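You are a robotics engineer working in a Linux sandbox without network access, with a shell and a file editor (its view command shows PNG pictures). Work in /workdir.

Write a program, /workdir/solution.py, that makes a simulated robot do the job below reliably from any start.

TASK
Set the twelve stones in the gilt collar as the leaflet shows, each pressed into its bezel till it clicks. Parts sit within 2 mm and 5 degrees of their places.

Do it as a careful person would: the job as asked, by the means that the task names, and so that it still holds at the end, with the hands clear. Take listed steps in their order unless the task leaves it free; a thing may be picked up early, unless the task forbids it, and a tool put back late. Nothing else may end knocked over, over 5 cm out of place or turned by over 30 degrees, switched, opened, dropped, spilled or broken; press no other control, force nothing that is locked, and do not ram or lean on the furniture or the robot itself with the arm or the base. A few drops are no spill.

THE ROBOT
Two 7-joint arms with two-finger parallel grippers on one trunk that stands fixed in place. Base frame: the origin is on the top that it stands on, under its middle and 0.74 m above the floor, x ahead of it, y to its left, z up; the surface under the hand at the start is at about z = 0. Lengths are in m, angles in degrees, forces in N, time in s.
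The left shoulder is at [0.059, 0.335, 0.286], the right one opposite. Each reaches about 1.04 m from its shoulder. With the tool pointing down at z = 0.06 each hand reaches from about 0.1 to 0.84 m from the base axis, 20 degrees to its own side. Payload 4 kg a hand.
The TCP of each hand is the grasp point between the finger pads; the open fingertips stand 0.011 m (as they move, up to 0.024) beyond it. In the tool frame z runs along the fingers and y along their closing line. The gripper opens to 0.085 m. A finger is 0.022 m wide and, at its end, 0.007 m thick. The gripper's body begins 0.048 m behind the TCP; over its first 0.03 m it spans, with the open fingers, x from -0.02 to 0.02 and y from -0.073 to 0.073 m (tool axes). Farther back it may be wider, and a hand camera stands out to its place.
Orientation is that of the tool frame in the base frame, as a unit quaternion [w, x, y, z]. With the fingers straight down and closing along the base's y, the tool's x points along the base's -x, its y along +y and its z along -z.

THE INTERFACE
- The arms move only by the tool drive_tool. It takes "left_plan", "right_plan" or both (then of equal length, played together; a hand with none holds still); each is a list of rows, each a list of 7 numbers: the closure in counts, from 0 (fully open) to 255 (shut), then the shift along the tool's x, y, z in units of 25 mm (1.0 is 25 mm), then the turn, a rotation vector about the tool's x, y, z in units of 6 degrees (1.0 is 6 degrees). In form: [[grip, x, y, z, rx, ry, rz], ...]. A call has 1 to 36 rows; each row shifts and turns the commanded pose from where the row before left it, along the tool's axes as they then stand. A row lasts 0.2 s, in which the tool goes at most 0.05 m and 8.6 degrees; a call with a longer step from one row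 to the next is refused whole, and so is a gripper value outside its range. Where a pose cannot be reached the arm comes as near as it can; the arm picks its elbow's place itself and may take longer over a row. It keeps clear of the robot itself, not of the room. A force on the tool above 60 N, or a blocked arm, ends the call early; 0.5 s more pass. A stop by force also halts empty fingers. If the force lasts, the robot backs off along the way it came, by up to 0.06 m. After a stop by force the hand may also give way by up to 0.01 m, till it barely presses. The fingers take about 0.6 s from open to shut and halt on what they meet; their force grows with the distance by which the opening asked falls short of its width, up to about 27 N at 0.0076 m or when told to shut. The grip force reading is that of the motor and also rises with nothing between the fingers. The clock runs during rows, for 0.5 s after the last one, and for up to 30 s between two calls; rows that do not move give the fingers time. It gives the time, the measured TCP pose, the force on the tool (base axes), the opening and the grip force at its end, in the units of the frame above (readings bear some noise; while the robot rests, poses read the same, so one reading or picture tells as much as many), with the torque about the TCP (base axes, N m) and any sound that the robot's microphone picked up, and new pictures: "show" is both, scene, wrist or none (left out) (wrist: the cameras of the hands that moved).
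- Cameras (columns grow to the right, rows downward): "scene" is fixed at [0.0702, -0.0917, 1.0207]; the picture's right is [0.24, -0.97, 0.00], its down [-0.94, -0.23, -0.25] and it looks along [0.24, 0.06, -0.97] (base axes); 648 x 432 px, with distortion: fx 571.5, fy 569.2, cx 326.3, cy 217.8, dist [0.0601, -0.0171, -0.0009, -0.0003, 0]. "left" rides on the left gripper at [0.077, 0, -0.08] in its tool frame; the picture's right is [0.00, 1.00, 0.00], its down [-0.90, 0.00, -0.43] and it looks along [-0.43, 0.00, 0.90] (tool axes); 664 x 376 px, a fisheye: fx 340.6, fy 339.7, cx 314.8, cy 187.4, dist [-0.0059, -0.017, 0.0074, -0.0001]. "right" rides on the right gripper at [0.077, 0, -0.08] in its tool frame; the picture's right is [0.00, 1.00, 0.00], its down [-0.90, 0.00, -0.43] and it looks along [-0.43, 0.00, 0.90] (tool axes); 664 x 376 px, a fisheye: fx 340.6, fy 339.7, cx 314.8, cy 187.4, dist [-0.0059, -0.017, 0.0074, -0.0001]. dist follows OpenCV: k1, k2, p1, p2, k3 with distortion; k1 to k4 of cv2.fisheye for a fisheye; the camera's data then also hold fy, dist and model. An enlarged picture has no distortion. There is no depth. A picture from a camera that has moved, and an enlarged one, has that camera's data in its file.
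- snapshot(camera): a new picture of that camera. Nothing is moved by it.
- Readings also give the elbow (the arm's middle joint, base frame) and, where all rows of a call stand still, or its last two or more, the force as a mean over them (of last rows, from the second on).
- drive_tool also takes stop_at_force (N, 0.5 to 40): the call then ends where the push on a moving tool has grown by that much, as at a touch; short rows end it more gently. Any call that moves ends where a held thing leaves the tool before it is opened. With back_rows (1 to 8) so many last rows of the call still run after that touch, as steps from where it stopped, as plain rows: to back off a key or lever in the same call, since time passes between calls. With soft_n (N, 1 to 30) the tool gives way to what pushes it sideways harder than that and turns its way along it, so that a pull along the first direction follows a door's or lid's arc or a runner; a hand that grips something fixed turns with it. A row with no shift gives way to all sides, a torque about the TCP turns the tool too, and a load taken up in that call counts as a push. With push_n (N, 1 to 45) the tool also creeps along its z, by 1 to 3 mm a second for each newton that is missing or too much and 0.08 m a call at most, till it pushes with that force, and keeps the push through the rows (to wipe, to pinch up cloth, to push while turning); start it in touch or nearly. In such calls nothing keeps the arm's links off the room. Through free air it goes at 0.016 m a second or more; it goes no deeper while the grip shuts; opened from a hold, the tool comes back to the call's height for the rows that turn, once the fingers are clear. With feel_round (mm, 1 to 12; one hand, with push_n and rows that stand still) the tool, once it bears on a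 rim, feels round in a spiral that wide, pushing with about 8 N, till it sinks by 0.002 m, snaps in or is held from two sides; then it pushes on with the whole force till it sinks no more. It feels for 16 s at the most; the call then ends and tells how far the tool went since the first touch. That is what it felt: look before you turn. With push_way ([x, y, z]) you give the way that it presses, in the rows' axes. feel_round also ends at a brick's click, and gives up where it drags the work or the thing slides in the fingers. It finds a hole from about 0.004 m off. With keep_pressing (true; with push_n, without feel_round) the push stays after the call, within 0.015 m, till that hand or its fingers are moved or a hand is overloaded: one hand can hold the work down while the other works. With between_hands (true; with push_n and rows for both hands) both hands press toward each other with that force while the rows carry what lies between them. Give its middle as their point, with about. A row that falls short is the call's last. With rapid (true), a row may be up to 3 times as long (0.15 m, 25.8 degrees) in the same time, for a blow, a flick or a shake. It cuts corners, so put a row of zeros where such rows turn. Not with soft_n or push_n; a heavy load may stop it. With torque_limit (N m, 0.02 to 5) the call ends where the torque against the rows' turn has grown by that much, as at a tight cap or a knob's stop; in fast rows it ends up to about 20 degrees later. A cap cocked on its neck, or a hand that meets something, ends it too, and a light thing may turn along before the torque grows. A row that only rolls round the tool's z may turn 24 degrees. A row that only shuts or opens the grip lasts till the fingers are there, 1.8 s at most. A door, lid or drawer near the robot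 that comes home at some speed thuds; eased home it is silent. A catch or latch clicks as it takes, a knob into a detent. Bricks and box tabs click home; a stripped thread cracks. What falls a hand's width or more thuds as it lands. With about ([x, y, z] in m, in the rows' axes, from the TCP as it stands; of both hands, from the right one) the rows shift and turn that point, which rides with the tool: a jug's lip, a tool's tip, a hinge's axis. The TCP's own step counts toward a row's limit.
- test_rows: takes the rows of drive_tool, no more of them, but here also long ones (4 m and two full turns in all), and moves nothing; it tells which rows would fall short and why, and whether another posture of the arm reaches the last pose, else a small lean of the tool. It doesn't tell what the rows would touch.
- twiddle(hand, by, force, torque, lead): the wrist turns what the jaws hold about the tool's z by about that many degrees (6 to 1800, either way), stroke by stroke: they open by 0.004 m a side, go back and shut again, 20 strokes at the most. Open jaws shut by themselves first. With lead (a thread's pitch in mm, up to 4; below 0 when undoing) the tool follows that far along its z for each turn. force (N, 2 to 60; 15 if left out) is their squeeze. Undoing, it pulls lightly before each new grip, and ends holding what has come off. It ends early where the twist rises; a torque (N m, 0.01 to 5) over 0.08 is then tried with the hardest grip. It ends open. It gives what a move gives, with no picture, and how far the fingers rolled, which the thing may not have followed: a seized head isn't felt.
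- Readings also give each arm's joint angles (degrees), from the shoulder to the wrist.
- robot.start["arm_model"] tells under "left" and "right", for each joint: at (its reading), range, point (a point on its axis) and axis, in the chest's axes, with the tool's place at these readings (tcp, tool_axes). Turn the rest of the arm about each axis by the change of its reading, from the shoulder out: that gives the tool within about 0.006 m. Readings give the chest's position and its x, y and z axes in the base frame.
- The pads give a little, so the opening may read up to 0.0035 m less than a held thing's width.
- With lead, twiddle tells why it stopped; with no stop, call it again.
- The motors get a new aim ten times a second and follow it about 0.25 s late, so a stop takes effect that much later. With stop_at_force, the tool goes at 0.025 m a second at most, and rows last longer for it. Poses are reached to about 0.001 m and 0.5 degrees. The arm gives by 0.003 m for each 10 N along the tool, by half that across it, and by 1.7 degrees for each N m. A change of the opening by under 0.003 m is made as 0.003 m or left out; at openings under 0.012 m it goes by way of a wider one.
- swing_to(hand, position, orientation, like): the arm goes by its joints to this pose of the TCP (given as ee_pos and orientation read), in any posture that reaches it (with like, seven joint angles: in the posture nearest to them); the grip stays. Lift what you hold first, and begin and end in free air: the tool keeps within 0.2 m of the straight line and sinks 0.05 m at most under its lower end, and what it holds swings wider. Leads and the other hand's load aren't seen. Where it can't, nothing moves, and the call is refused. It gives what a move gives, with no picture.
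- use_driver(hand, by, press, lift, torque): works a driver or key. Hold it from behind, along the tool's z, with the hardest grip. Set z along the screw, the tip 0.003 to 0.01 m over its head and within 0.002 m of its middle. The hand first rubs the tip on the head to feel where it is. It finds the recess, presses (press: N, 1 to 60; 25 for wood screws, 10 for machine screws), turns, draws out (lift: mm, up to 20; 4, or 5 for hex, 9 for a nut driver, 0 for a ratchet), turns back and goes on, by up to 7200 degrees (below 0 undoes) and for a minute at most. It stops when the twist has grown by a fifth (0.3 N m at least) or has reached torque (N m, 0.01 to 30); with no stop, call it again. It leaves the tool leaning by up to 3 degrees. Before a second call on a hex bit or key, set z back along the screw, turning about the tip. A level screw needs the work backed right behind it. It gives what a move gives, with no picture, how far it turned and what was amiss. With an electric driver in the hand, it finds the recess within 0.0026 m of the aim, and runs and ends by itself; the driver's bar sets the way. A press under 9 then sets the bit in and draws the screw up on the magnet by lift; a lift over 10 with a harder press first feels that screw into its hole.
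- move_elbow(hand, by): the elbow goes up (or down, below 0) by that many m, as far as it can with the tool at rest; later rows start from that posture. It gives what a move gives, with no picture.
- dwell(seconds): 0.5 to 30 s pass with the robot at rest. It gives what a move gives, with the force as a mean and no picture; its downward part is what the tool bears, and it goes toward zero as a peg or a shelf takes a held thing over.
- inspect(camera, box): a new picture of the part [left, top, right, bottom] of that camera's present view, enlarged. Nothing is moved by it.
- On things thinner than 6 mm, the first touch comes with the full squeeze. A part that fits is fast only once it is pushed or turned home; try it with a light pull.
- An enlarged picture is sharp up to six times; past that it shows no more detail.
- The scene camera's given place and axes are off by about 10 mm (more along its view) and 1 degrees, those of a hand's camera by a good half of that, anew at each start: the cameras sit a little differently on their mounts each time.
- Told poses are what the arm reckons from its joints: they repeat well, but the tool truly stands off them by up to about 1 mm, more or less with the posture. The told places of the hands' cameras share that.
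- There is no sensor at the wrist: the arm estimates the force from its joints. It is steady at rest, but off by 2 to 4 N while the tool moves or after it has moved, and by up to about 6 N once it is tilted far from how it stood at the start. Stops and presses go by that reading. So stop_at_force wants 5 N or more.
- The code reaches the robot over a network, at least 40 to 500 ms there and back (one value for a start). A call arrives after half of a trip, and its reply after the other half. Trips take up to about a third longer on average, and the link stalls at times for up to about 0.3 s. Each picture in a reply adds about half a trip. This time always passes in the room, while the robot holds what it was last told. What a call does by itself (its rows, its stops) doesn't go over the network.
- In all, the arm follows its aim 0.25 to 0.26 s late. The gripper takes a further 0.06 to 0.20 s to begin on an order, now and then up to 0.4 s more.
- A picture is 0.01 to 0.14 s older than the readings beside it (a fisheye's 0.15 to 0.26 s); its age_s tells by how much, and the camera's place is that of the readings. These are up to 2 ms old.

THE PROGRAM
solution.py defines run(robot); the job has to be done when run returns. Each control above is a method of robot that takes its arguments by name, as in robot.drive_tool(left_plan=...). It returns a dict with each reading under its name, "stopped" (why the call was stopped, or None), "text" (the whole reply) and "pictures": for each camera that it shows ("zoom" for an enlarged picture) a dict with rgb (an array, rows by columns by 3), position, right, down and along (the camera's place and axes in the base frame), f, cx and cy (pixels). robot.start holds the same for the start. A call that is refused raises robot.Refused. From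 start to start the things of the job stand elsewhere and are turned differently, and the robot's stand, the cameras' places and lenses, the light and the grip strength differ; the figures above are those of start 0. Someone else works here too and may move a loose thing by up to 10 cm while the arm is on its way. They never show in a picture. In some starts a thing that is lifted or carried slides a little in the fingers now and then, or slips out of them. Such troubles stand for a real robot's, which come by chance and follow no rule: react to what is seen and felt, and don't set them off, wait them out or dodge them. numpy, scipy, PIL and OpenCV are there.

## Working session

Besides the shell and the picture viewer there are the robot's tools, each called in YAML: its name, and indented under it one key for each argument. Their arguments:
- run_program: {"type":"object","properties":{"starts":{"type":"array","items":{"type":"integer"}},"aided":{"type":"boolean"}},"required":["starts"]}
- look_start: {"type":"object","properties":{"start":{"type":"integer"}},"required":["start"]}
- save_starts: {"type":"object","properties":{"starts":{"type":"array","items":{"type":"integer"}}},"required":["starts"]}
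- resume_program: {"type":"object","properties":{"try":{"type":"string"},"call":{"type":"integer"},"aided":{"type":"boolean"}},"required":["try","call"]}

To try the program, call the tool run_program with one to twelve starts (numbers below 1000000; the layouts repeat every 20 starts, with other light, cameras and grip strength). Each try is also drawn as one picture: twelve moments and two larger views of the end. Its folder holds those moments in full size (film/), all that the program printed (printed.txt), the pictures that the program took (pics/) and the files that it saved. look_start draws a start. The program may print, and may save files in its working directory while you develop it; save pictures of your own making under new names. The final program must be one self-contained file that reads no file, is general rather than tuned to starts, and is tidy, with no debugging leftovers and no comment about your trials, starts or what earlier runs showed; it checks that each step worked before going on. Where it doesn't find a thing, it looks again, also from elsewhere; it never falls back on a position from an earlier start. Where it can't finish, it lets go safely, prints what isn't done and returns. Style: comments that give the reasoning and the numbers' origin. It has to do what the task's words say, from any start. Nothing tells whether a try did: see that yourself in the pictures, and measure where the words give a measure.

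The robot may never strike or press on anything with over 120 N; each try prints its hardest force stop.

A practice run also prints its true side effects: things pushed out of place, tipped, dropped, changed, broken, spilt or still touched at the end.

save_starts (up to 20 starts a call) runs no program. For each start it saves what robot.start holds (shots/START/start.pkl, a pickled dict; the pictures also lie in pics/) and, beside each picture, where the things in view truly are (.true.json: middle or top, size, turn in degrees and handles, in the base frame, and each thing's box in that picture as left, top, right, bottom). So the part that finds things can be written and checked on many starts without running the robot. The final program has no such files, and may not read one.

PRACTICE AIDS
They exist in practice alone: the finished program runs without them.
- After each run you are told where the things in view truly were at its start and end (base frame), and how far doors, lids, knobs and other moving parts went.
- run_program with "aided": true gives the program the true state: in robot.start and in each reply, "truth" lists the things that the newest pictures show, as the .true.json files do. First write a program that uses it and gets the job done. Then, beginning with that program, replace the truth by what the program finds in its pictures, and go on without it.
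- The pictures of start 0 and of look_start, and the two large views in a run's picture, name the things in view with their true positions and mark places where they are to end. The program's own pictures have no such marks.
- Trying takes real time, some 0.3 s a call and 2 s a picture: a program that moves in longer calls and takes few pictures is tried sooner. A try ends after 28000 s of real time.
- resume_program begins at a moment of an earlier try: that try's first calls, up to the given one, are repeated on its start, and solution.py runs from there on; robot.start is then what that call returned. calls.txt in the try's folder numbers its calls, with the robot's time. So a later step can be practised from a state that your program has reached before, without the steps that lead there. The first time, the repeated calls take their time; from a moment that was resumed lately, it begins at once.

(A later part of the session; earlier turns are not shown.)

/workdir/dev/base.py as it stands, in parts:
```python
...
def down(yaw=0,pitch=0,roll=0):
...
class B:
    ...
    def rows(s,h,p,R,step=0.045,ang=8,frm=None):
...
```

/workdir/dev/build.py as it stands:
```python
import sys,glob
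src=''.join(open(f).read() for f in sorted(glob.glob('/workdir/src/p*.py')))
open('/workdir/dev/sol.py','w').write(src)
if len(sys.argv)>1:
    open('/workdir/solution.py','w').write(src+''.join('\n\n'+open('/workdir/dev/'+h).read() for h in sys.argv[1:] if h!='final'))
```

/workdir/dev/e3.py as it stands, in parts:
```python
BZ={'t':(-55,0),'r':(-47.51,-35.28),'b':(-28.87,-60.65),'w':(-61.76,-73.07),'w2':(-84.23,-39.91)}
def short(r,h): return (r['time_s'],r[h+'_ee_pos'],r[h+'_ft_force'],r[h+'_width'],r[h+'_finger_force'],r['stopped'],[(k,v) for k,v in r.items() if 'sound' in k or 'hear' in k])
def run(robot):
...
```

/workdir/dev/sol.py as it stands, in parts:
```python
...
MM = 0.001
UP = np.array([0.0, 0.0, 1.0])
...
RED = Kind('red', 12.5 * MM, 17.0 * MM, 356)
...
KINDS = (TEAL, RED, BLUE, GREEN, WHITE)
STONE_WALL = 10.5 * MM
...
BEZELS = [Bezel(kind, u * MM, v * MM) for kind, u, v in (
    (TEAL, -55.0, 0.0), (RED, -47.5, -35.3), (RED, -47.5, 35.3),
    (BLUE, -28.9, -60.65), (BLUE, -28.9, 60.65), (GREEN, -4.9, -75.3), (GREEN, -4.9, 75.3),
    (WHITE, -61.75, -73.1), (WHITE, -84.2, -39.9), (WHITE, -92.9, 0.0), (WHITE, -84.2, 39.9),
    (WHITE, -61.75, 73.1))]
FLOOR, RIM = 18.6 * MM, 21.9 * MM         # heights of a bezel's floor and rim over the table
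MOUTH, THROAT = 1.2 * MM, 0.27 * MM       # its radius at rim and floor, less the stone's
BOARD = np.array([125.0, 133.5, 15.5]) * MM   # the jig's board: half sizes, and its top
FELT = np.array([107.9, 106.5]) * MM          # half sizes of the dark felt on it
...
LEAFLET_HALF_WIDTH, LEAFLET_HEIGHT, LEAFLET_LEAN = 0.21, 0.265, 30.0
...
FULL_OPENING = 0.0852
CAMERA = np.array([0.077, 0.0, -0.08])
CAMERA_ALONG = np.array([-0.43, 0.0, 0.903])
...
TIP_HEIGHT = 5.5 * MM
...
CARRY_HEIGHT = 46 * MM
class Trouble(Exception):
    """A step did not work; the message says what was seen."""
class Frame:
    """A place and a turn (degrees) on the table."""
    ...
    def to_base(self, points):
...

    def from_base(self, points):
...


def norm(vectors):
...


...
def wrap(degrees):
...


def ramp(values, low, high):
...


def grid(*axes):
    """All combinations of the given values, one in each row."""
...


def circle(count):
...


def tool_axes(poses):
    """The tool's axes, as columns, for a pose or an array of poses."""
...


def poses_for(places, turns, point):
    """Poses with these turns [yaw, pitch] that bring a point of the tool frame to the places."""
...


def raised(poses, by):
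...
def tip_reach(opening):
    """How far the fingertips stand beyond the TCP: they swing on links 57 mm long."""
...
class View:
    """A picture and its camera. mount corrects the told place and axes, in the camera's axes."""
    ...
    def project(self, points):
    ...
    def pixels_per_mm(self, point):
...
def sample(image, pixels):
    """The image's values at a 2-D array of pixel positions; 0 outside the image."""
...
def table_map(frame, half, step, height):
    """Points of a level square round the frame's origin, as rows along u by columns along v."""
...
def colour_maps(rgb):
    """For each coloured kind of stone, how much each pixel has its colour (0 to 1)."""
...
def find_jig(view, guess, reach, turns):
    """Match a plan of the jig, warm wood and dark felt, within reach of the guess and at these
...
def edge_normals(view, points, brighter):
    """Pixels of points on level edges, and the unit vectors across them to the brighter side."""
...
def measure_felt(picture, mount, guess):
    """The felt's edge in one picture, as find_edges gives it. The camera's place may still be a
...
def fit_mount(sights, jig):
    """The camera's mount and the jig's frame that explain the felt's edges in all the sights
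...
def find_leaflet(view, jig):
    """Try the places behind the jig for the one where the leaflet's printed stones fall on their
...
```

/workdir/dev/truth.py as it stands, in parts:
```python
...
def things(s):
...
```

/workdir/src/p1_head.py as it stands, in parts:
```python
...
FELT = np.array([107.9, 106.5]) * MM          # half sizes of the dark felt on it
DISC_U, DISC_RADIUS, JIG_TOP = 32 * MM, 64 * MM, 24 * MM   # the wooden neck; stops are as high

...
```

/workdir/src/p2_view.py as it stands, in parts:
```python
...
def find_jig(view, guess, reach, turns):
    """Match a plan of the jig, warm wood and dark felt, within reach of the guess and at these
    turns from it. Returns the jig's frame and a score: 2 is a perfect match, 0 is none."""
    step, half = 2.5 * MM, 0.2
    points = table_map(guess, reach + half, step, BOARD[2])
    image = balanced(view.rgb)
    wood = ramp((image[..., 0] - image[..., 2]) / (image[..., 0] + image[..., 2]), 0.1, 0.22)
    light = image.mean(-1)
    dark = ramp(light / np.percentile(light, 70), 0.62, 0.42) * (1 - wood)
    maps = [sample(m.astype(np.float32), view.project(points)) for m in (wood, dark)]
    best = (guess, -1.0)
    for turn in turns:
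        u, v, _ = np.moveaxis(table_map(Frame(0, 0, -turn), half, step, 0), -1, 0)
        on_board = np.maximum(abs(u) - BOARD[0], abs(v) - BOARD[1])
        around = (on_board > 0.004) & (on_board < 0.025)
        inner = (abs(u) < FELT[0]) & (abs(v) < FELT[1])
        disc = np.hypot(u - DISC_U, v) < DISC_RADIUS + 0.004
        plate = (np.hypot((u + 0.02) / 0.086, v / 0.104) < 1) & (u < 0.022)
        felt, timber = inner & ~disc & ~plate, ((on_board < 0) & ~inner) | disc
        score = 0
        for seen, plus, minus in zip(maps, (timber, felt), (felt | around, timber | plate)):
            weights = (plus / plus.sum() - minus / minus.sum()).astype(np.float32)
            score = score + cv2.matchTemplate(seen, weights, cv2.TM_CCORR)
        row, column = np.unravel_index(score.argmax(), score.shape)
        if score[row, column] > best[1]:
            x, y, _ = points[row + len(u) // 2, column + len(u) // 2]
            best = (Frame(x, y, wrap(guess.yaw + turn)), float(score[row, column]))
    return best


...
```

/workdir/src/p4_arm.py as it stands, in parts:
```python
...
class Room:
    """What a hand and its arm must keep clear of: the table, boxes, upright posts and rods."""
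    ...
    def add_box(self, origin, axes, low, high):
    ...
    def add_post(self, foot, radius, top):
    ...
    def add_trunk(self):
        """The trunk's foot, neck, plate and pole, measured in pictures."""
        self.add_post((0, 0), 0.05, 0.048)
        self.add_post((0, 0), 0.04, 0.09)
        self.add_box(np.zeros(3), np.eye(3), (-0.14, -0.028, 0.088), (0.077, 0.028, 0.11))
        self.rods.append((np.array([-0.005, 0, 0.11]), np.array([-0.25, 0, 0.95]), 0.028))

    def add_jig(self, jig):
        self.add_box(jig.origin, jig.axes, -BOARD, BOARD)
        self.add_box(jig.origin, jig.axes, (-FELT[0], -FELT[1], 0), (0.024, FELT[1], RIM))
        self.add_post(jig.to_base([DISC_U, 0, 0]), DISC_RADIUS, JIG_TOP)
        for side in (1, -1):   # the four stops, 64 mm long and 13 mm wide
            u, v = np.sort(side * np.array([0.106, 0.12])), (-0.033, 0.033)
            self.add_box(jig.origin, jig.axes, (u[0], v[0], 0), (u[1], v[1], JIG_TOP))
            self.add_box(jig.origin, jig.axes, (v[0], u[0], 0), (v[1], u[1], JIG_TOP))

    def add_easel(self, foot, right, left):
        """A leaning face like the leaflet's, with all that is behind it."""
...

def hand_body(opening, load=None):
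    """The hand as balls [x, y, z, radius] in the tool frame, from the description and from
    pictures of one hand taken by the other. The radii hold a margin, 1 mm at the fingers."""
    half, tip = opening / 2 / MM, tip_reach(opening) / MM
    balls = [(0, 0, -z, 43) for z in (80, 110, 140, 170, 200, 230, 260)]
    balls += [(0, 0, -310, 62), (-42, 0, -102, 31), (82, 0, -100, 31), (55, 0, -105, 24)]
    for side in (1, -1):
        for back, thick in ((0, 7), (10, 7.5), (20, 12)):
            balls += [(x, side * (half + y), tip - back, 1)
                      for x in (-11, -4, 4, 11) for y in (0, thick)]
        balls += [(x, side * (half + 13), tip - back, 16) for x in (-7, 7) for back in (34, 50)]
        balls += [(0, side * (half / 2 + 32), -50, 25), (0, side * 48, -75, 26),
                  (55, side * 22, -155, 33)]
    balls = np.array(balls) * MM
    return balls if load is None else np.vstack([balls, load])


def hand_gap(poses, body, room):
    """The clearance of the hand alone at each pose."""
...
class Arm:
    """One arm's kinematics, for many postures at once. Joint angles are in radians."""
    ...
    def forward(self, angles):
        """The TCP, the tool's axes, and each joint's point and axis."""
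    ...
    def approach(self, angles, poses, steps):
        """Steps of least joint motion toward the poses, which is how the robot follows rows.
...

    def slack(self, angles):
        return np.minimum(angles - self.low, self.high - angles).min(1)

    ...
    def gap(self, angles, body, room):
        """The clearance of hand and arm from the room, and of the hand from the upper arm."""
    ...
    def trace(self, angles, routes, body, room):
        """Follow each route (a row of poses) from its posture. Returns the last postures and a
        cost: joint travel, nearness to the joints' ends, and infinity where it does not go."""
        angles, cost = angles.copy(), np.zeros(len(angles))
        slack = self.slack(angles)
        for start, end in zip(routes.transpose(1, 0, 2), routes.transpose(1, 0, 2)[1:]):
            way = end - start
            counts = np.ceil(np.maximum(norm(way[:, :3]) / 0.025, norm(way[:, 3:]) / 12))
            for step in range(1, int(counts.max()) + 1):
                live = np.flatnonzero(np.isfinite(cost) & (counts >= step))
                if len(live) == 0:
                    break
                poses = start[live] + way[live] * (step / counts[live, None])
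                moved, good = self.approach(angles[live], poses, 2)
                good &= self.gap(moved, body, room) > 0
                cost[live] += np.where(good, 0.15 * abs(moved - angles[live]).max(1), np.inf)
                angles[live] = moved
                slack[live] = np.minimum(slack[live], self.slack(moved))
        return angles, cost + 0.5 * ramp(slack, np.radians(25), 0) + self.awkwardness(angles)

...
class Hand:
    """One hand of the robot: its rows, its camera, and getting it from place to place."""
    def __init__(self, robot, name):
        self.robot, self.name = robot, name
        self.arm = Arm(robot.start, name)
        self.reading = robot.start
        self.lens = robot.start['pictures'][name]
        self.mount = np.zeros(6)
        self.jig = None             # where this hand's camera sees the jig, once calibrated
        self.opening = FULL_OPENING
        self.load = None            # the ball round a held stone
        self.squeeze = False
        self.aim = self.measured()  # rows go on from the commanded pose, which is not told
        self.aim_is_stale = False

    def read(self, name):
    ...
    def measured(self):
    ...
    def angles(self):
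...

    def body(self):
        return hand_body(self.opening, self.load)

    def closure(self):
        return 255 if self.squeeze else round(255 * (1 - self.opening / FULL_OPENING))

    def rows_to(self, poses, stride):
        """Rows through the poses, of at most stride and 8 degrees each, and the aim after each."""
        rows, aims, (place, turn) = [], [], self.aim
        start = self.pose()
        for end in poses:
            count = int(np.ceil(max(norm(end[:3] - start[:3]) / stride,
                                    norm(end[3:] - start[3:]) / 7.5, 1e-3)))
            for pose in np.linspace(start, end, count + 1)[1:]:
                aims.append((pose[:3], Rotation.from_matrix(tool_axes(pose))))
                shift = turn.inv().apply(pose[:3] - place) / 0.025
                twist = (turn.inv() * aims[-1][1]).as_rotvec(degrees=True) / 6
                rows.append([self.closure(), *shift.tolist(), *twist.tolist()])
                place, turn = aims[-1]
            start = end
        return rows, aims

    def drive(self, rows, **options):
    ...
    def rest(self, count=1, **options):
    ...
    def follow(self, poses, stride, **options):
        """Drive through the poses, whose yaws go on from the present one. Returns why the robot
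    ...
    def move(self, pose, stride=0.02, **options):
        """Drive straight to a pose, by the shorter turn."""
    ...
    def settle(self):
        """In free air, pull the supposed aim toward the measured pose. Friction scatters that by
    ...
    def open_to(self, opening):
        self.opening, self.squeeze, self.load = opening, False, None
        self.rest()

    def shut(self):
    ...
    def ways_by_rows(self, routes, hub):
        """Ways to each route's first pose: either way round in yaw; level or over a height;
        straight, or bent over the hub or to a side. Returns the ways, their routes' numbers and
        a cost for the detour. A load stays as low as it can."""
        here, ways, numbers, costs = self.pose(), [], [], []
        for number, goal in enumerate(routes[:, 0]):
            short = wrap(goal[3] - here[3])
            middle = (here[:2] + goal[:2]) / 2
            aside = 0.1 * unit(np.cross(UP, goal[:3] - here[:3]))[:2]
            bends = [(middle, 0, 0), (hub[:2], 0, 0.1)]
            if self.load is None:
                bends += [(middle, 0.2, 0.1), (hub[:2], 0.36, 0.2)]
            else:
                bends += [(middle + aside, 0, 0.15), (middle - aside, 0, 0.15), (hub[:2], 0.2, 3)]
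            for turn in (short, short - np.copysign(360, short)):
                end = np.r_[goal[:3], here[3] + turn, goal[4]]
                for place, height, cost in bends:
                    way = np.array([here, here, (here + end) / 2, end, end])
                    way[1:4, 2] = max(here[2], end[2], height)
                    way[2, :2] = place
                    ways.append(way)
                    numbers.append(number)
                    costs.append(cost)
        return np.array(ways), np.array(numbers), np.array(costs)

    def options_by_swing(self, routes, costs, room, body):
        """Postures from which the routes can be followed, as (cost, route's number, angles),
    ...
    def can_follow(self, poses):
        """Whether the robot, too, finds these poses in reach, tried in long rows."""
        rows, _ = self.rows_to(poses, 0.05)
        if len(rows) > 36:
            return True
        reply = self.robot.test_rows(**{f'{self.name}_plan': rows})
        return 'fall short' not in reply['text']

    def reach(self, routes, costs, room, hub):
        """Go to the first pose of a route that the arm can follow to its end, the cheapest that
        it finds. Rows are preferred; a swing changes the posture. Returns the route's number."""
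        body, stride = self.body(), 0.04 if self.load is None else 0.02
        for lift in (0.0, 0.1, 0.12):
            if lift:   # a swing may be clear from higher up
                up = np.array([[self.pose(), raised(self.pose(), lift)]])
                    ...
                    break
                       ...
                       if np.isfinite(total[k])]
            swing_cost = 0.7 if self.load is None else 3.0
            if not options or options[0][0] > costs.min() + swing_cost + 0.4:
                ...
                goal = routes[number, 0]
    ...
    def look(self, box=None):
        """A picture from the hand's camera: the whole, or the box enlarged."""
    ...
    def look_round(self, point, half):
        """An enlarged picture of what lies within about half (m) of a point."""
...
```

```bash
cd /workdir/src && python3 - <<'E'
s=open('p4_arm.py').read()
s=s.replace("""        self.add_box(jig.origin, jig.axes, (-FELT[0], -FELT[1], 0), (0.024, FELT[1], RIM))
""","")
s=s.replace("def hand_body(opening, load=None):","def hand_body(opening):")
s=s.replace("""    balls = np.array(balls) * MM
    return balls if load is None else np.vstack([balls, load])
""","""    return np.array(balls) * MM
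""")
s=s.replace("""        self.load = None            # the ball round a held stone
""","")
s=s.replace("""    def body(self):
        return hand_body(self.opening, self.load)

""","")
s=s.replace("self.opening, self.squeeze, self.load = opening, False, None","self.opening, self.squeeze = opening, False")
s=s.replace("""            if self.load is None:
                bends += [(middle, 0.2, 0.1), (hub[:2], 0.36, 0.2)]
            else:
                bends += [(middle + aside, 0, 0.15), (middle - aside, 0, 0.15), (hub[:2], 0.2, 3)]
""","""            if self.squeeze:
                bends += [(middle + aside, 0, 0.15), (middle - aside, 0, 0.15), (hub[:2], 0.2, 3)]
            else:
                bends += [(middle, 0.2, 0.1), (hub[:2], 0.36, 0.2)]
""")
s=s.replace("body, stride = self.body(), 0.04 if self.load is None else 0.02","body, stride = hand_body(self.opening), 0.02 if self.squeeze else 0.04")
s=s.replace("swing_cost = 0.7 if self.load is None else 3.0","swing_cost = 3.0 if self.squeeze else 0.7")
s=s.replace('''    def rows_to(self, poses, stride):
        """Rows through the poses, of at most stride and 8 degrees each, and the aim after each."""''','''    def rows_to(self, poses, stride, degrees=7.5):
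        """Rows through the poses, of at most stride and degrees each, and the aim after each."""''')
s=s.replace("norm(end[3:] - start[3:]) / 7.5","norm(end[3:] - start[3:]) / degrees")
s=s.replace("""        rows, _ = self.rows_to(poses, 0.05)
        if len(rows) > 36:
            return True
        reply = self.robot.test_rows(**{f'{self.name}_plan': rows})
""","""        rows, _ = self.rows_to(poses, 0.1, 25)
        reply = self.robot.test_rows(**{f'{self.name}_plan': rows[:36]})
""")
s=s.replace("""        slack = self.slack(angles)
        for start""","""        slack, gap = self.slack(angles), self.gap(angles, body, room)
        for start""")
s=s.replace("""                good &= self.gap(moved, body, room) > 0
""","""                needed = np.minimum(gap[live] - 0.2 * MM, 0)   # a hand that is too near may leave
                gap[live] = self.gap(moved, body, room)
                good &= gap[live] > needed
""")
s=s.replace("""    def slack(self, angles):""","""    def may_reach(self, poses):
        \"\"\"The elbow's range keeps the wrist, 0.31 m behind the TCP, in a shell round the shoulder.\"\"\"
        span = norm(poses[:, :3] - 0.31 * tool_axes(poses)[..., 2] - self.column)
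        return (span > 0.275) & (span < 0.72)

    def slack(self, angles):""")
open('p4_arm.py','w').write(s)
E
cat > p3_stone.py <<'E'
Stone = namedtuple('Stone', 'kind foot')


def disc_mean(image, outer, inner=0.0):
    """The mean over a disc or ring round each pixel; radii in pixels."""
    span = np.arange(-int(outer), int(outer) + 1)
    radius = np.hypot(*np.meshgrid(span, span))
    weights = ((radius <= outer) & (radius >= inner)).astype(np.float32)
    return cv2.filter2D(image, -1, weights / weights.sum())


def spot_stones(view, round_about, half):
    """Blobs of a stone's colour and size in a map of the table, as (score, stone)."""
    points = table_map(round_about, half, MM, 9 * MM)
    pixels = view.project(points)
    maps = {kind: sample(m, pixels) for kind, m in colour_maps(view.rgb).items()}
    found = []
    for kind, colour in maps.items():
        radius = kind.radius / MM
        score = disc_mean(colour, radius) - 2 * disc_mean(colour, radius + 12, radius + 7)
        peaks = (score > 0.35) & (score >= cv2.dilate(score, np.ones((21, 21))))
        found += [(score[k], Stone(kind, points[k] * [1, 1, 0])) for k in zip(*np.nonzero(peaks))]
    return found


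def best_shift(view, points, across, reach, signed):
    """The level shift, within reach, that lays an outline best on the picture's edges, and how
    clear these are on average (0 to 1). Each point counts by at most 1, so that a few strong
    edges of other things cannot outvote it. signed: brightness rises along across."""
    blur = max(0.9, 0.13 * view.pixels_per_mm(points.mean(0)))
    image = cv2.GaussianBlur(np.log(view.rgb.astype(np.float32) + 15), (0, 0), blur)
    slopes = [np.gradient(image, axis=axis) * blur for axis in (1, 0)]
    pixels = view.project(points)
    per_shift = np.stack([view.project(points + MM * way) - pixels for way in np.eye(3)[:2]]) / MM
    best = np.zeros(2)
    for half, step in ((reach, 0.2 * MM), (0.25 * MM, 0.05 * MM)):
        span = np.arange(-half, half + step / 2, step)
        shifts = best + grid(span, span)
        moved = pixels + np.tensordot(shifts, per_shift, 1)
        rise = sum(sample(slope, moved) * part[:, None] for slope, part in zip(slopes, across.T))
        rise = rise.mean(-1) if signed else norm(rise) / np.sqrt(3)
        score = (rise / (abs(rise) + 0.03)).mean(1)
        best = shifts[score.argmax()]
    return np.r_[best, 0], float(score.max())


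def stone_outline(view, stone):
    """The points of an upright stone that bound it in the picture, and the way out at each."""
    radius, height = stone.kind.radius, stone.kind.height
    arc = np.linspace(0, 1.5, 12)
    rings = [(radius, 0), *zip(radius * np.cos(arc), STONE_WALL + (height - STONE_WALL) * np.sin(arc))]
    surface = stone.foot + np.concatenate([circle(96) * r + UP * z for r, z in rings])
    outward = circle(64)[:, :2]
    return surface[(view.project(surface) @ outward.T).argmax(0)], outward


def fit_stone(view, stone, reach):
    """The stone where its outline fits the picture best, and how clear that outline is."""
    shift, score = best_shift(view, *stone_outline(view, stone), reach, signed=False)
    return Stone(stone.kind, stone.foot + shift), score


def bezel_edges(view, kind, middle):
    """The edges of a bezel's inner wall, which is darker than both its rim and its floor, on the
    side away from the camera: their points, and the level way to the brighter side."""
    outward = circle(48)
    sight = middle - view.origin
    outward = outward[outward @ sight / -sight[2] > 0.08]
    points = [middle + outward * (kind.radius + MOUTH) + UP * (RIM - FLOOR),
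              middle + outward * (kind.radius + THROAT)]
    return np.concatenate(points), np.concatenate([outward, -outward])


E
cat > p5_job.py <<'E'
# ----------------------------------------------------------------------------------- the job

# Where the camera looks for stones, in the jig's frame: u, v, height, and the hand's yaw. The
# first four cover the table round the jig; the rest see it again from other sides and nearer.
SURVEY = [(0.05, -0.2, 0.35, 0), (-0.17, -0.18, 0.35, 0), (-0.17, 0.18, 0.35, 0),
          (0.05, 0.2, 0.35, 0), (0.1, 0.0, 0.33, 0), (-0.12, 0.0, 0.4, 0),
          (-0.05, -0.33, 0.3, 90), (-0.2, -0.12, 0.28, 90), (-0.2, 0.12, 0.28, 90),
          (-0.05, 0.33, 0.3, 90), (-0.3, -0.15, 0.35, 0), (-0.3, 0.15, 0.35, 0)]


class Job:
    def __init__(self, robot):
        self.robot = robot
        self.hands = [Hand(robot, 'right'), Hand(robot, 'left')]
        self.hand = None      # the one at work; the other is parked
        self.jig = None
        self.leaflet = None
        self.loose = []       # the stones seen lying about
        self.done = []        # the bezels whose stones have clicked home
        self.held = None      # the foot of the held stone, in the tool frame

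    # ---- the room

    def other(self, hand):
        return self.hands[hand is self.hands[0]]

    def room(self, hand, but=None, alone=False):
        """All that is known to be in the hand's way, but one stone. alone: as if the other arm
        were out of the way."""
        room = Room()
        room.add_trunk()
        for each in self.hands:
            column = each.arm.column
            room.add_post(column, 0.05, column[2])
            room.rods.append((column - 0.02 * UP, column + 0.02 * UP, 0.075))
        if not alone:
            other = self.other(hand)
            tcp, tool, points, _ = other.arm.forward(other.angles()[None])
            chain = [*points[0, [1, 3, 5]], tcp[0], tcp[0] + tool[0] @ CAMERA]
            room.rods += [(start, end, 0.07) for start, end in zip(chain, chain[1:])]
        if self.jig is None:
            return room
        jig = self.jig
        room.add_jig(jig)
        # The wall is behind the leaflet, and other work stands along it and far to the sides.
        room.add_box(jig.origin, jig.axes, (0.355, -2, 0), (2, 2, 2))
        room.add_easel(Frame(*jig.to_base([0.2 if self.leaflet else 0.14, 0, 0])[:2], jig.yaw), -2, 2)
        for near, far in ((0.46, 2), (-2, -0.46)):
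            room.add_easel(Frame(*jig.to_base([0.16, 0, 0])[:2], jig.yaw), near, far)
        for near, far in ((0.58, 2), (-2, -0.58)):
            room.add_box(jig.origin, jig.axes, (-2, near, 0), (2, far, 0.2))
        if self.leaflet:
            room.add_easel(self.leaflet, -LEAFLET_HALF_WIDTH, LEAFLET_HALF_WIDTH)
        for stone in self.loose + [Stone(bezel.kind, self.seat(bezel)) for bezel in self.done]:
            if stone is not but:
                room.add_post(stone.foot, stone.kind.radius, stone.foot[2] + stone.kind.height)
        return room

    def seat(self, bezel):
        """The middle of a bezel's floor."""
        return self.jig.to_base([bezel.u, bezel.v, FLOOR])

    def reach(self, hand, routes, costs, but=None):
        """Take the hand to the start of one of the routes; returns that route."""
        order = [k for k in np.argsort(costs) if hand.arm.may_reach(routes[k]).all()][:60]
        if not order:
            raise Trouble(f'{routes[0, 0, :3].round(3)} is out of the {hand.name} arm\'s reach')
        hub = self.jig.to_base([-0.03, 0, 0]) if self.jig else np.array([0.35, 0, 0])
        routes = routes[order]
        return routes[hand.reach(routes, costs[order], self.room(hand, but), hub)]

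    def park(self, hand):
        """Take a hand up and out to its own side."""
        side = np.sign(hand.arm.column[1])
        choices = grid((70, 90, 50, 110, 130), (0.3, 0.22), np.arange(0, 360, 60))
        bearing, radius, yaw = np.radians(choices[:, 0]), choices[:, 1], choices[:, 2]
        poses = np.column_stack([hand.arm.column[0] + radius * np.cos(bearing),
                                 hand.arm.column[1] + radius * np.sin(bearing) * side,
                                 np.full(len(yaw), 0.42), yaw, 0 * yaw])
        clear = hand_gap(poses, hand_body(FULL_OPENING), self.room(hand)) > 0.02
        self.reach(hand, poses[clear, None], abs(choices[clear, 0] - 75) / 60)

    def use(self, hand):
        """Make a hand the one at work."""
        if hand is not self.hand:
            self.park(self.other(hand))
            self.hand = hand
        if hand.jig is None:
            self.calibrate()
        self.jig = hand.jig

    # ---- looking

    def aim_camera(self, target, distance, yaws, pitch):
        """Point the camera at a target, with the hand at or near one of the yaws."""
        choices = grid(yaws, (0, 15, -15, 30, -30), (0, 12, -12))
        turns = np.column_stack([self.jig.yaw + choices[:, 0] + choices[:, 1], pitch + choices[:, 2]])
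        poses = poses_for(target, turns, CAMERA + distance * CAMERA_ALONG)
        self.reach(self.hand, poses[:, None], abs(choices[:, 1:]).sum(1) / 40)

    def locate_jig(self):
        """Find the jig roughly: in the first pictures, or else from raised and turned hands."""
        def search(pictures):
            return max((find_jig(View(picture), Frame(0.35, 0, 0), 0.35, np.arange(-180, 180, 5))
                        for picture in pictures), key=lambda match: match[1])

        jig, score = search(self.robot.start['pictures'].values())
        for hand in self.hands:
            hand.rise(0.1)
        for turn in (0, 25, -50):
            if score > 0.7:
                break
            for hand in self.hands:
                hand.move(hand.pose() + [-0.04, 0, 0, turn, 8])
            jig, score = search([hand.look().picture for hand in self.hands]
                                + [self.robot.snapshot(camera='scene')['pictures']['scene']])
        if score < 0.55:
            raise Trouble('the jig is not in sight')
        self.jig = jig

    def calibrate(self):
        """Find the camera's true mount, and the jig, from views of the felt with the hand turned
        and leaning in different ways."""
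        hand, sights = self.hand, []
        hand.open_to(FULL_OPENING)
        for yaw, pitch, distance in ((0, 20, 0.3), (60, 0, 0.27), (120, 25, 0.3), (170, 5, 0.28),
                                     (90, 10, 0.32), (30, 10, 0.33), (0, 0, 0.3)):
            middle = self.jig.to_base([0, 0, BOARD[2]])
            try:
                self.aim_camera(middle, distance, (yaw, -yaw), pitch)
            except Trouble:
                continue
            picture = hand.look_round(middle, 0.16).picture
            edges = measure_felt(picture, hand.mount, self.jig)
            if edges is None:
                continue
            sights.append((picture, edges))
            hand.mount, self.jig, misfit = fit_mount(sights, self.jig)
            if len(sights) >= 4 and misfit < 1.0:
                hand.jig = self.jig
                return
        raise Trouble(f'the {hand.name} camera does not get enough clear views of the jig')

    def locate_leaflet(self):
        """Without a sure match, the room keeps the leaflet's place free right behind the jig."""
        for left, pitch in ((0, -12), (0.08, -20), (-0.08, -5)):
            self.aim_camera(self.jig.to_base([0.2, left, 0.12]), 0.4, (0,), pitch)
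            foot, score = find_leaflet(self.hand.look(), self.jig)
            if score > 0.4:
                self.leaflet = foot
                return

    def note_stones(self, view, middle, half):
        """Add the stones that a picture shows within half (m) of a point to the loose ones."""
        raise NotImplementedError

    def look_from(self, u, v, height, yaw):
        """Look down on the table from about this place in the jig's frame."""
        choices = grid((0, 180), (0, 20, -20), (0, 0.06), (1, 0.7))
        places = np.column_stack([u + 0 * choices[:, 0], v * choices[:, 3], height + choices[:, 2]])
        # At a pitch of 15 degrees the part of the picture that is free of the fingers faces down.
        turns = np.column_stack([self.jig.yaw + yaw + choices[:, 0] + choices[:, 1], 15 + 0 * places[:, 0]])
        poses = poses_for(self.jig.to_base(places), turns, CAMERA)
        costs = abs(choices[:, 1]) / 50 + choices[:, 2] * 6 + (1 - choices[:, 3]) * 2
        self.reach(self.hand, poses[:, None], costs)
        middle = self.hand.lens['cx']
        view = self.hand.look([middle - 205, 0, middle + 205, 310])
        self.note_stones(view, view.origin, 0.3)

    def missing(self):
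        wanted = [bezel.kind for bezel in BEZELS if bezel not in self.done]
        seen = [stone.kind for stone in self.loose]
        return [kind for kind in KINDS if seen.count(kind) < wanted.count(kind)]

    def survey(self, at_least=0):
        """Look over the table till all stones that are still to be set are seen."""
        self.hand.open_to(FULL_OPENING)
        for number, viewpoint in enumerate(SURVEY):
            if number >= at_least and not self.missing():
                return
            try:
                self.look_from(*viewpoint)
            except Trouble:
                continue

    # ---- taking a stone

    def grasps(self, hand, stone, alone=False):
        """Routes (over the stone, at the stone) for gripping it, and their costs. Where room is
        tight the pads sit off its middle, or the hand leans, which means a second grip later."""
        yaw, pitch, offset = grid(np.arange(0, 360, 15), np.arange(-40, 41, 10), (0, 3, -3, 6, -6)).T
        opening = 2 * stone.kind.radius + 12 * MM
        tips = np.column_stack([offset * MM, 0 * yaw, tip_reach(2 * stone.kind.radius) + 0 * yaw])
        poses = poses_for(stone.foot + TIP_HEIGHT * UP, np.column_stack([yaw, pitch]), tips)
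        routes = np.stack([raised(poses, CARRY_HEIGHT - stone.foot[2]), poses], 1)
        room, body = self.room(hand, stone, alone), hand_body(opening)
        gaps = np.minimum(hand_gap(poses, body, room), hand_gap(routes[:, 0], body, room))
        costs = (0.08 * abs(offset) + (pitch != 0) * (1.5 + 0.02 * abs(pitch))
                 + 1.5 * ramp(gaps, 4 * MM, 0) + abs(wrap(yaw - hand.pose()[3])) / 2000)
        good = (gaps > 0) & hand.arm.may_reach(poses) & hand.arm.may_reach(routes[:, 0])
        order = [k for k in np.argsort(costs) if good[k]][:60]
        return routes[order], costs[order]

    def choose(self, kind):
        """The stone of this kind, and the hand, with the easiest grip."""
        best = (np.inf, None, None)
        for hand in (self.hand, self.other(self.hand)):
            change = 0 if hand is self.hand else 1.0
            for stone in self.loose:
                if stone.kind is not kind or best[0] < change + 1.0:
                    continue
                routes, costs = self.grasps(hand, stone, alone=True)
                if len(routes) == 0:
                    continue
                options = hand.options_by_swing(routes, costs, self.room(hand, stone, True),
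                                                hand_body(2 * kind.radius + 12 * MM))
                if options and options[0][0] + change < best[0]:
                    best = (options[0][0] + change, stone, hand)
        if best[1] is None:
            raise Trouble(f'no {kind.name} stone is seen where a hand can grip it')
        return best[1:]

    def forget(self, stone):
        self.loose = [each for each in self.loose if each is not stone]

    def go_over(self, stone):
        routes, costs = self.grasps(self.hand, stone)
        if len(routes) == 0:
            raise Trouble(f'there is no room to grip the {stone.kind.name} stone')
        return self.reach(self.hand, routes, costs, stone)

    def look_again(self, stone):
        """The stone as seen from right above it, for it may have been moved; None if it is gone."""
        self.forget(stone)
        view = self.hand.look_round(stone.foot, 0.055)
        self.note_stones(view, stone.foot, 0.07)
        near = [each for each in self.loose
                if each.kind is stone.kind and norm(each.foot - stone.foot) < 0.02]
        return near[0] if near else None

    def pick(self, stone):
        """Grip the stone and lift it to the carrying height."""
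        hand, kind = self.hand, stone.kind
        hand.open_to(2 * kind.radius + 12 * MM)
        self.go_over(stone)
        stone = self.look_again(stone)
        if stone is None:
            raise Trouble(f'the {kind.name} stone is no longer where it was')
        over, at = self.go_over(stone)
        if hand.move(at, stride=5 * MM, stop_at_force=8):
            hand.move(over)
            raise Trouble(f'the fingers met something on the way down to the {kind.name} stone')
        hand.settle()
        hand.shut()
        self.forget(stone)
        if abs(hand.opening - 2 * kind.radius) > 2 * MM:
            hand.open_to(2 * kind.radius + 12 * MM)
            hand.move(over)
            raise Trouble(f'the fingers did not close on the {kind.name} stone')
        self.held = self.see_in_hand(stone)
        hand.move(over)
        self.check_grip(kind)

    def see_in_hand(self, stone):
        """Where the foot of the gripped stone, still standing, is in the tool frame."""
        place, turn = self.hand.measured()
        across = turn.apply([0, 1, 0])
        centred = Stone(stone.kind, stone.foot - across * (across @ (stone.foot - place)))
        stone, _ = fit_stone(self.hand.look_round(centred.foot + 7 * MM * UP, 0.022), centred, 2 * MM)
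        return turn.inv().apply(stone.foot - place)

    def check_grip(self, kind):
        if abs(self.hand.read('width') - 2 * kind.radius) > 2 * MM:
            self.held = None
            raise Trouble(f'the {kind.name} stone slipped out of the fingers')

    def put_down(self, kind):
        """Stand the held stone on a free part of the table, where a plain grip can take it."""
        hand = self.hand
        spots = self.jig.to_base(grid(np.arange(-0.2, 0.07, 0.03), np.arange(-0.3, 0.31, 0.03), [0]))
        room = self.room(hand)
        upright = np.column_stack([spots + 0.03 * UP, np.zeros((len(spots), 2))])
        low = np.array([room.distance(spots + way * 0.035 + 0.01 * UP) for way in circle(12)]).min(0)
        free = ((low > 0.009) & (room.distance(spots + 0.01 * UP) > 0.009)
                & (room.distance(spots + 0.12 * UP) > 0.1) & hand.arm.may_reach(upright))
        here = hand.pose()
        spots = spots[free][np.argsort(norm(spots[free] - here[:3]))[:5]]
        if len(spots) == 0:
            raise Trouble('there is no free place to put a stone down')
        number, yaw = grid(range(len(spots)), here[3] + np.arange(-180, 180, 30)).T
        places = spots[number.astype(int)]
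        poses = poses_for(places, np.column_stack([yaw, here[4] + 0 * yaw]), self.held)
        routes = np.stack([raised(poses, CARRY_HEIGHT), poses], 1)
        over, at = self.reach(hand, routes, 0.05 * number + abs(yaw - here[3]) / 1000)
        self.check_grip(kind)
        hand.move(raised(at, 8 * MM))
        hand.move(raised(at, -3 * MM), stride=1.5 * MM, stop_at_force=5)
        place, turn = hand.measured()
        self.loose.append(Stone(kind, (place + turn.apply(self.held)) * [1, 1, 0]))
        hand.open_to(2 * kind.radius + 12 * MM)
        self.held = None
        hand.move(over)
        hand.settle()

    # ---- setting a stone

    def carry_to(self, bezel):
        """Carry the stone to just short of its bezel, so that the camera sees both, with the
        fingers turned to where they have most room beside the neighbours."""
        hand, seat = self.hand, self.seat(bezel)
        turns = grid(np.arange(0, 360, 15), [0])
        seated = poses_for(seat, turns, self.held)
        gaps = hand_gap(seated, hand_body(2 * bezel.kind.radius + 5 * MM), self.room(hand))
        short = poses_for(seat, turns, self.held + [2 * bezel.kind.radius - 5 * MM, 0, 0])
        lift = CARRY_HEIGHT - FLOOR
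        routes = np.stack([raised(short, lift), raised(seated, lift), raised(seated, 2 * MM)], 1)
        good = gaps > 0
        if not good.any():
            raise Trouble(f'there is no room for the fingers at the {bezel.kind.name} bezel')
        self.reach(hand, routes[good], 2 * ramp(gaps[good], 4 * MM, 0))
        self.check_grip(bezel.kind)

    def see_bezel(self, bezel):
        """The middle of the bezel's floor, from one picture with the held stone in it."""
        hand, seat = self.hand, self.seat(bezel)
        view = hand.look_round(seat, 0.045)
        points, brighter = bezel_edges(view, bezel.kind, seat)
        shift, _ = best_shift(view, points, edge_normals(view, points, brighter)[1], 3 * MM, True)
        return seat + shift

    def foot_height(self):
        place, turn = self.hand.measured()
        return (place + turn.apply(self.held))[2]

    def heard_click(self):
        return any(word in str(self.hand.reading.get('heard')) for word in ('snap', 'click'))

    def press(self):
        """Push harder step by step till the click; then take the push off. The arm gives by
        0.3 mm for each newton, so its aim is that far too deep by then."""
        hand, clicked = self.hand, self.heard_click()
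        for force in (15, 25, 35, 45):
            if clicked:
                break
            hand.rest(8, push_n=force)
            clicked = self.heard_click()
        spring = 0.3 * MM * max(hand.read('ft_force')[2], 0)
        hand.drive([[hand.closure(), 0, 0, -spring / 0.05, 0, 0, 0]] * 2)
        hand.aim, hand.aim_is_stale = hand.measured(), True
        return clicked or self.heard_click()

    def insert(self, bezel):
        """Lower the held stone into its bezel and press it home."""
        hand, kind = self.hand, bezel.kind
        self.carry_to(bezel)
        seated = poses_for(self.see_bezel(bezel), hand.pose()[None, 3:], self.held)[0]
        hand.follow([raised(seated, CARRY_HEIGHT - FLOOR), raised(seated, 9 * MM)], 0.01)
        self.check_grip(kind)
        hand.settle()
        hand.move(raised(seated, -3 * MM), stride=1.2 * MM, stop_at_force=6)
        self.check_grip(kind)
        if self.foot_height() > RIM - 0.8 * MM:
            hand.rest(8, push_n=10, feel_round=3)
        if not self.press():
            hand.move(raised(seated, CARRY_HEIGHT - FLOOR), stride=0.01)
            hand.settle()
            raise Trouble(f'the {kind.name} stone did not click')
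        hand.open_to(2 * kind.radius + 5 * MM)
        self.held = None
        self.done.append(bezel)
        hand.rise(0.04)

    def fill(self, bezel):
        """Set one stone, beginning anew from what is seen whenever a step fails."""
        kind = bezel.kind
        for _ in range(8):
            try:
                if self.held is not None:
                    self.put_down(kind)
                if not any(stone.kind is kind for stone in self.loose):
                    self.survey()
                stone, hand = self.choose(kind)
                self.use(hand)
                self.pick(stone)
                if abs(hand.pose()[4]) < 3:
                    self.insert(bezel)
                    return
            except Trouble as trouble:
                print(f'Trying again: {trouble}.')
        raise Trouble(f'a {kind.name} stone could not be set')

    def work(self):
        self.locate_jig()
        # The arm that stands farther from the wall has more room.
        self.use(min(self.hands, key=lambda hand: round(self.jig.from_base(hand.arm.column)[0], 1)))
        self.locate_leaflet()
        self.survey(at_least=4)
        for bezel in BEZELS:
            self.fill(bezel)

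    def finish(self):
        if self.hand is not None:
            self.hand.rise(0.08)


def run(robot):
    job = Job(robot)
    try:
        job.work()
    except Trouble as trouble:
        print(f'Stopped: {trouble}.')
    job.finish()
    left = [bezel.kind.name for bezel in BEZELS if bezel not in job.done]
    print(f'Not set: {", ".join(left)}.' if left else 'All twelve stones clicked home.')
E
cd /workdir; cat > dev/mock.py <<'E'
"""kinematics-only mock: checks the planner on all layouts"""
import sys,time,pickle; sys.path.insert(0,'/workdir/dev')
import sol; from sol import *; from truth import things
np.set_printoptions(precision=3,suppress=True,linewidth=160)
class Mock:
    class Refused(Exception): pass
    def __init__(s,n):
        s.start=pickle.load(open(f'/workdir/shots/{n}/start.pkl','rb')); s.r={k:v for k,v in s.start.items() if k!='pictures'}; s.t=0; s.sw=0
        s.arm={h:Arm(s.start,h) for h in('left','right')}; s.q={h:s.arm[h].home.copy() for h in s.arm}
        s.aim={h:(np.array(s.r[h+'_ee_pos']),Rotation.from_quat(np.roll(s.r[h+'_orientation'],-1))) for h in s.arm}; s.w=0
    def upd(s,h):
        p,R=s.aim[h]; s.r=dict(s.r); s.r[h+'_ee_pos']=p; s.r[h+'_orientation']=np.roll(R.as_quat(),1); s.r[h+'_joint angles']=np.degrees(s.q[h]); s.r['stopped']=None; return s.r
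    def drive_tool(s,**k):
        h='left' if 'left_plan' in k else 'right'; p,R=s.aim[h]
        for r in k[h+'_plan']:
            assert norm(np.array(r[1:4]))<=2 and norm(np.array(r[4:]))*6<=8.6
            p=p+R.apply(r[1:4])*.025; R=R*Rotation.from_rotvec(np.array(r[4:])*6,degrees=True); M=R.as_matrix()
            pose=np.r_[p,np.degrees(np.arctan2([-M[0,1],M[2,0]],[M[1,1],-M[2,2]]))]
            q,ok=s.arm[h].approach(s.q[h][None],pose[None],3); s.q[h]=q[0]; s.t+=.2
            if s.arm[h].slack(q)[0]<0: print('   LIMIT',h,np.degrees(q))
        s.t+=.9; s.aim[h]=(p,R); s.upd(h); s.r[h+'_width']=s.w if r[0]==255 else .0852*(1-r[0]/255); s.r['heard']='snap' if 'push_n' in k else None; return s.r
    def test_rows(s,**k): return {'text':''}
    def swing_to(s,hand,position,orientation,like):
        s.t+=abs(np.degrees(s.q[hand])-like).max()/20+1; s.sw+=1
        s.q[hand]=np.radians(like); s.aim[hand]=(np.array(position),Rotation.from_quat(np.roll(orientation,-1))); return s.upd(hand)
class J(Job):
    def __init__(s,r,n,jit=0):
        super().__init__(r); T=things(n); s.log=[]
        c=[t for t in T if t['name']=='gilt collar'][0]; l=[t for t in T if t['name']=='leaflet'][0]
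        s.tj=Frame(*c['centre'][:2],c['yaw']+90); f=Frame(*l['centre'][:2],l['yaw']+90); s.tl=Frame(*f.to_base([-.094,0,0])[:2],f.yaw)
        s.ts=[Stone(k,np.array([*t['centre'][:2],0])) for t in T for k in KINDS if t['name']==k.name+' stone']
        if len(s.ts)<12: s.ts.append(Stone(RED,np.array([0.2,-0.3,0])))
    def locate_jig(s):
        for h in s.hands: h.rise(.1)
        s.jig=s.tj
    def calibrate(s):
        s.hand.open_to(FULL_OPENING)
        for yaw,pitch,d in ((0, 20, 0.3), (60, 0, 0.27), (120, 25, 0.3), (170, 5, 0.28)):
            try: s.aim_camera(s.jig.to_base([0,0,.015]),d,(yaw,-yaw),pitch)
            except Trouble as t: print('   cal',yaw,t)
        s.hand.jig=s.jig
    def locate_leaflet(s):
        s.aim_camera(s.jig.to_base([0.2, 0, 0.12]), 0.4, (0,), -12); s.leaflet=s.tl; s.loose=list(s.ts)
    def note_stones(s,*a): pass
    def look_from(s,*a):
        try: super().look_from(*a)
        except Trouble as t: print('   survey',a,t)
    def look_again(s,st): s.robot.w=2*st.kind.radius; return st
    def see_in_hand(s,st):
        p,R=s.hand.measured(); h=R.inv().apply(st.foot-p); pi=s.hand.pose()[4]
        s.log.append(s.hand.name[0]+(('%+d'%round(pi)) if abs(pi)>3 else '')+('o%d'%round(h[0]*1000) if abs(pi)<3 and abs(h[0])>.001 else '')); return h
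    def see_bezel(s,b):
        if s.hand.pose()[2]>.09: print('   high')
        return s.seat(b)
    def foot_height(s): return 0
Hand.look=lambda s,box=None: View(s.lens)
if __name__=='__main__':
  for n in map(int,sys.argv[1:]):
    t0=time.time(); r=Mock(n); j=J(r,n)
    try: j.work()
    except Trouble as t: print('STOP',t)
    print(n,len(j.done),'sim',round(r.t),'swings',r.sw,'cpu',round(time.time()-t0),*j.log,flush=True)
E
python3 dev/build.py; OMP_NUM_THREADS=1 timeout 550 python3 dev/mock.py 0 14 > tmp/o1 2>&1 & OMP_NUM_THREADS=1 timeout 550 python3 dev/mock.py 4 17; wait; cat tmp/o1
```

```text
Trying again: there is no room for the fingers at the red bezel.
Trying again: there is no room for the fingers at the red bezel.
Trying again: there is no room for the fingers at the red bezel.
Trying again: there is no room for the fingers at the red bezel.
Trying again: there is no room for the fingers at the red bezel.
Trying again: there is no room for the fingers at the red bezel.
Trying again: there is no room for the fingers at the red bezel.
Trying again: there is no room for the fingers at the red bezel.
STOP a red stone could not be set
4 1 sim 250 swings 2 cpu 41 r-20 r l l l l l l l l
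Trying again: there is no room for the fingers at the red bezel.
Trying again: there is no room for the fingers at the red bezel.
Trying again: there is no room for the fingers at the red bezel.
Trying again: there is no room for the fingers at the red bezel.
Trying again: there is no room for the fingers at the red bezel.
Trying again: there is no room for the fingers at the red bezel.
Trying again: there is no room for the fingers at the red bezel.
Trying again: there is no room for the fingers at the red bezel.
STOP a red stone could not be set
17 1 sim 214 swings 1 cpu 41 l l l l l l l l l
Trying again: there is no room for the fingers at the red bezel.
Trying again: there is no room for the fingers at the red bezel.
Trying again: there is no room for the fingers at the red bezel.
Trying again: there is no room for the fingers at the red bezel.
Trying again: there is no room for the fingers at the red bezel.
Trying again: there is no room for the fingers at the red bezel.
Trying again: there is no room for the fingers at the red bezel.
Trying again: there is no room for the fingers at the red bezel.
STOP a red stone could not be set
0 1 sim 224 swings 1 cpu 42 l l l l l l l l l
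14 12 sim 426 swings 1 cpu 50 l lo6 lo-6 l r-30 r r r r r ro3 r lo3
```

```bash
cd /workdir; sed -i 's/DISC_U, DISC_RADIUS, JIG_TOP = 32 \* MM, 64 \* MM/DISC_U, DISC_RADIUS, JIG_TOP = 32 * MM, 62 * MM/' src/p1_head.py; sed -i 's/DISC_RADIUS + 0.004/DISC_RADIUS + 0.006/' src/p2_view.py; python3 dev/build.py; export OMP_NUM_THREADS=1; timeout 570 python3 dev/mock.py 0 1 2 3 4 5 6 7 8 9 > tmp/o1 2>&1 & timeout 570 python3 dev/mock.py 10 11 12 13 14 15 16 17 18 19; wait; cat tmp/o1
```

```text
10 12 sim 388 swings 2 cpu 54 r r l l l r r r r r r l
Trying again: the left arm finds no clear way to [ 0.16  -0.291  0.075].
Trying again: the left arm finds no clear way to [ 0.16  -0.291  0.075].
11 12 sim 500 swings 4 cpu 70 l l-10 l r r l-10 l l r r r l l r-10 r
12 12 sim 421 swings 3 cpu 64 r r l l r r l l l l r r-10 r
13 12 sim 382 swings 1 cpu 52 r r r r r r r r r l lo-3 l
14 12 sim 425 swings 1 cpu 55 l lo6 lo-6 l r-30 r r r r r ro3 r lo3
15 12 sim 418 swings 1 cpu 57 r r l l l-10 l l l lo3 l l l l+10 lo6
16 12 sim 423 swings 1 cpu 58 l l r r r r r r r r r-10 r r-10 r
17 12 sim 456 swings 5 cpu 69 l l r r l r r ro-3 r r-10 r r+20 r l-10 l
18 12 sim 438 swings 1 cpu 69 r r r r l r r r r l r-10 r r-20 r
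0 12 sim 413 swings 2 cpu 56 l l r r r r r r r r r l-10 l
1 12 sim 451 swings 4 cpu 59 r l l l l-10 l l r r r ro6 l r-10 r
2 12 sim 406 swings 1 cpu 58 r r r r r r-10 r r-10 r r r r r l
3 12 sim 417 swings 2 cpu 61 r r l l l l r r r ro-6 l l-10 l
Trying again: the left arm finds no clear way to [ 0.236 -0.252  0.076].
Trying again: the left arm finds no clear way to [ 0.236 -0.252  0.076].
Trying again: the left arm finds no clear way to [ 0.236 -0.252  0.076].
Trying again: the left arm finds no clear way to [ 0.236 -0.252  0.076].
Trying again: the left arm finds no clear way to [ 0.236 -0.252  0.076].
Trying again: the left arm finds no clear way to [ 0.236 -0.252  0.076].
Trying again: the left arm finds no clear way to [ 0.236 -0.252  0.076].
Trying again: the left arm finds no clear way to [ 0.236 -0.252  0.076].
STOP a white stone could not be set
4 11 sim 395 swings 4 cpu 67 r-20 r l l lo6 r r ro6 r r r r
5 12 sim 401 swings 1 cpu 58 r r l r r r r r r r r r-10 r
6 12 sim 392 swings 1 cpu 54 r r l l r r r r r r r l
7 12 sim 368 swings 0 cpu 49 r r r r r r r r r r r l
8 12 sim 392 swings 3 cpu 52 l-10 l l l l l l l l l l l l
```

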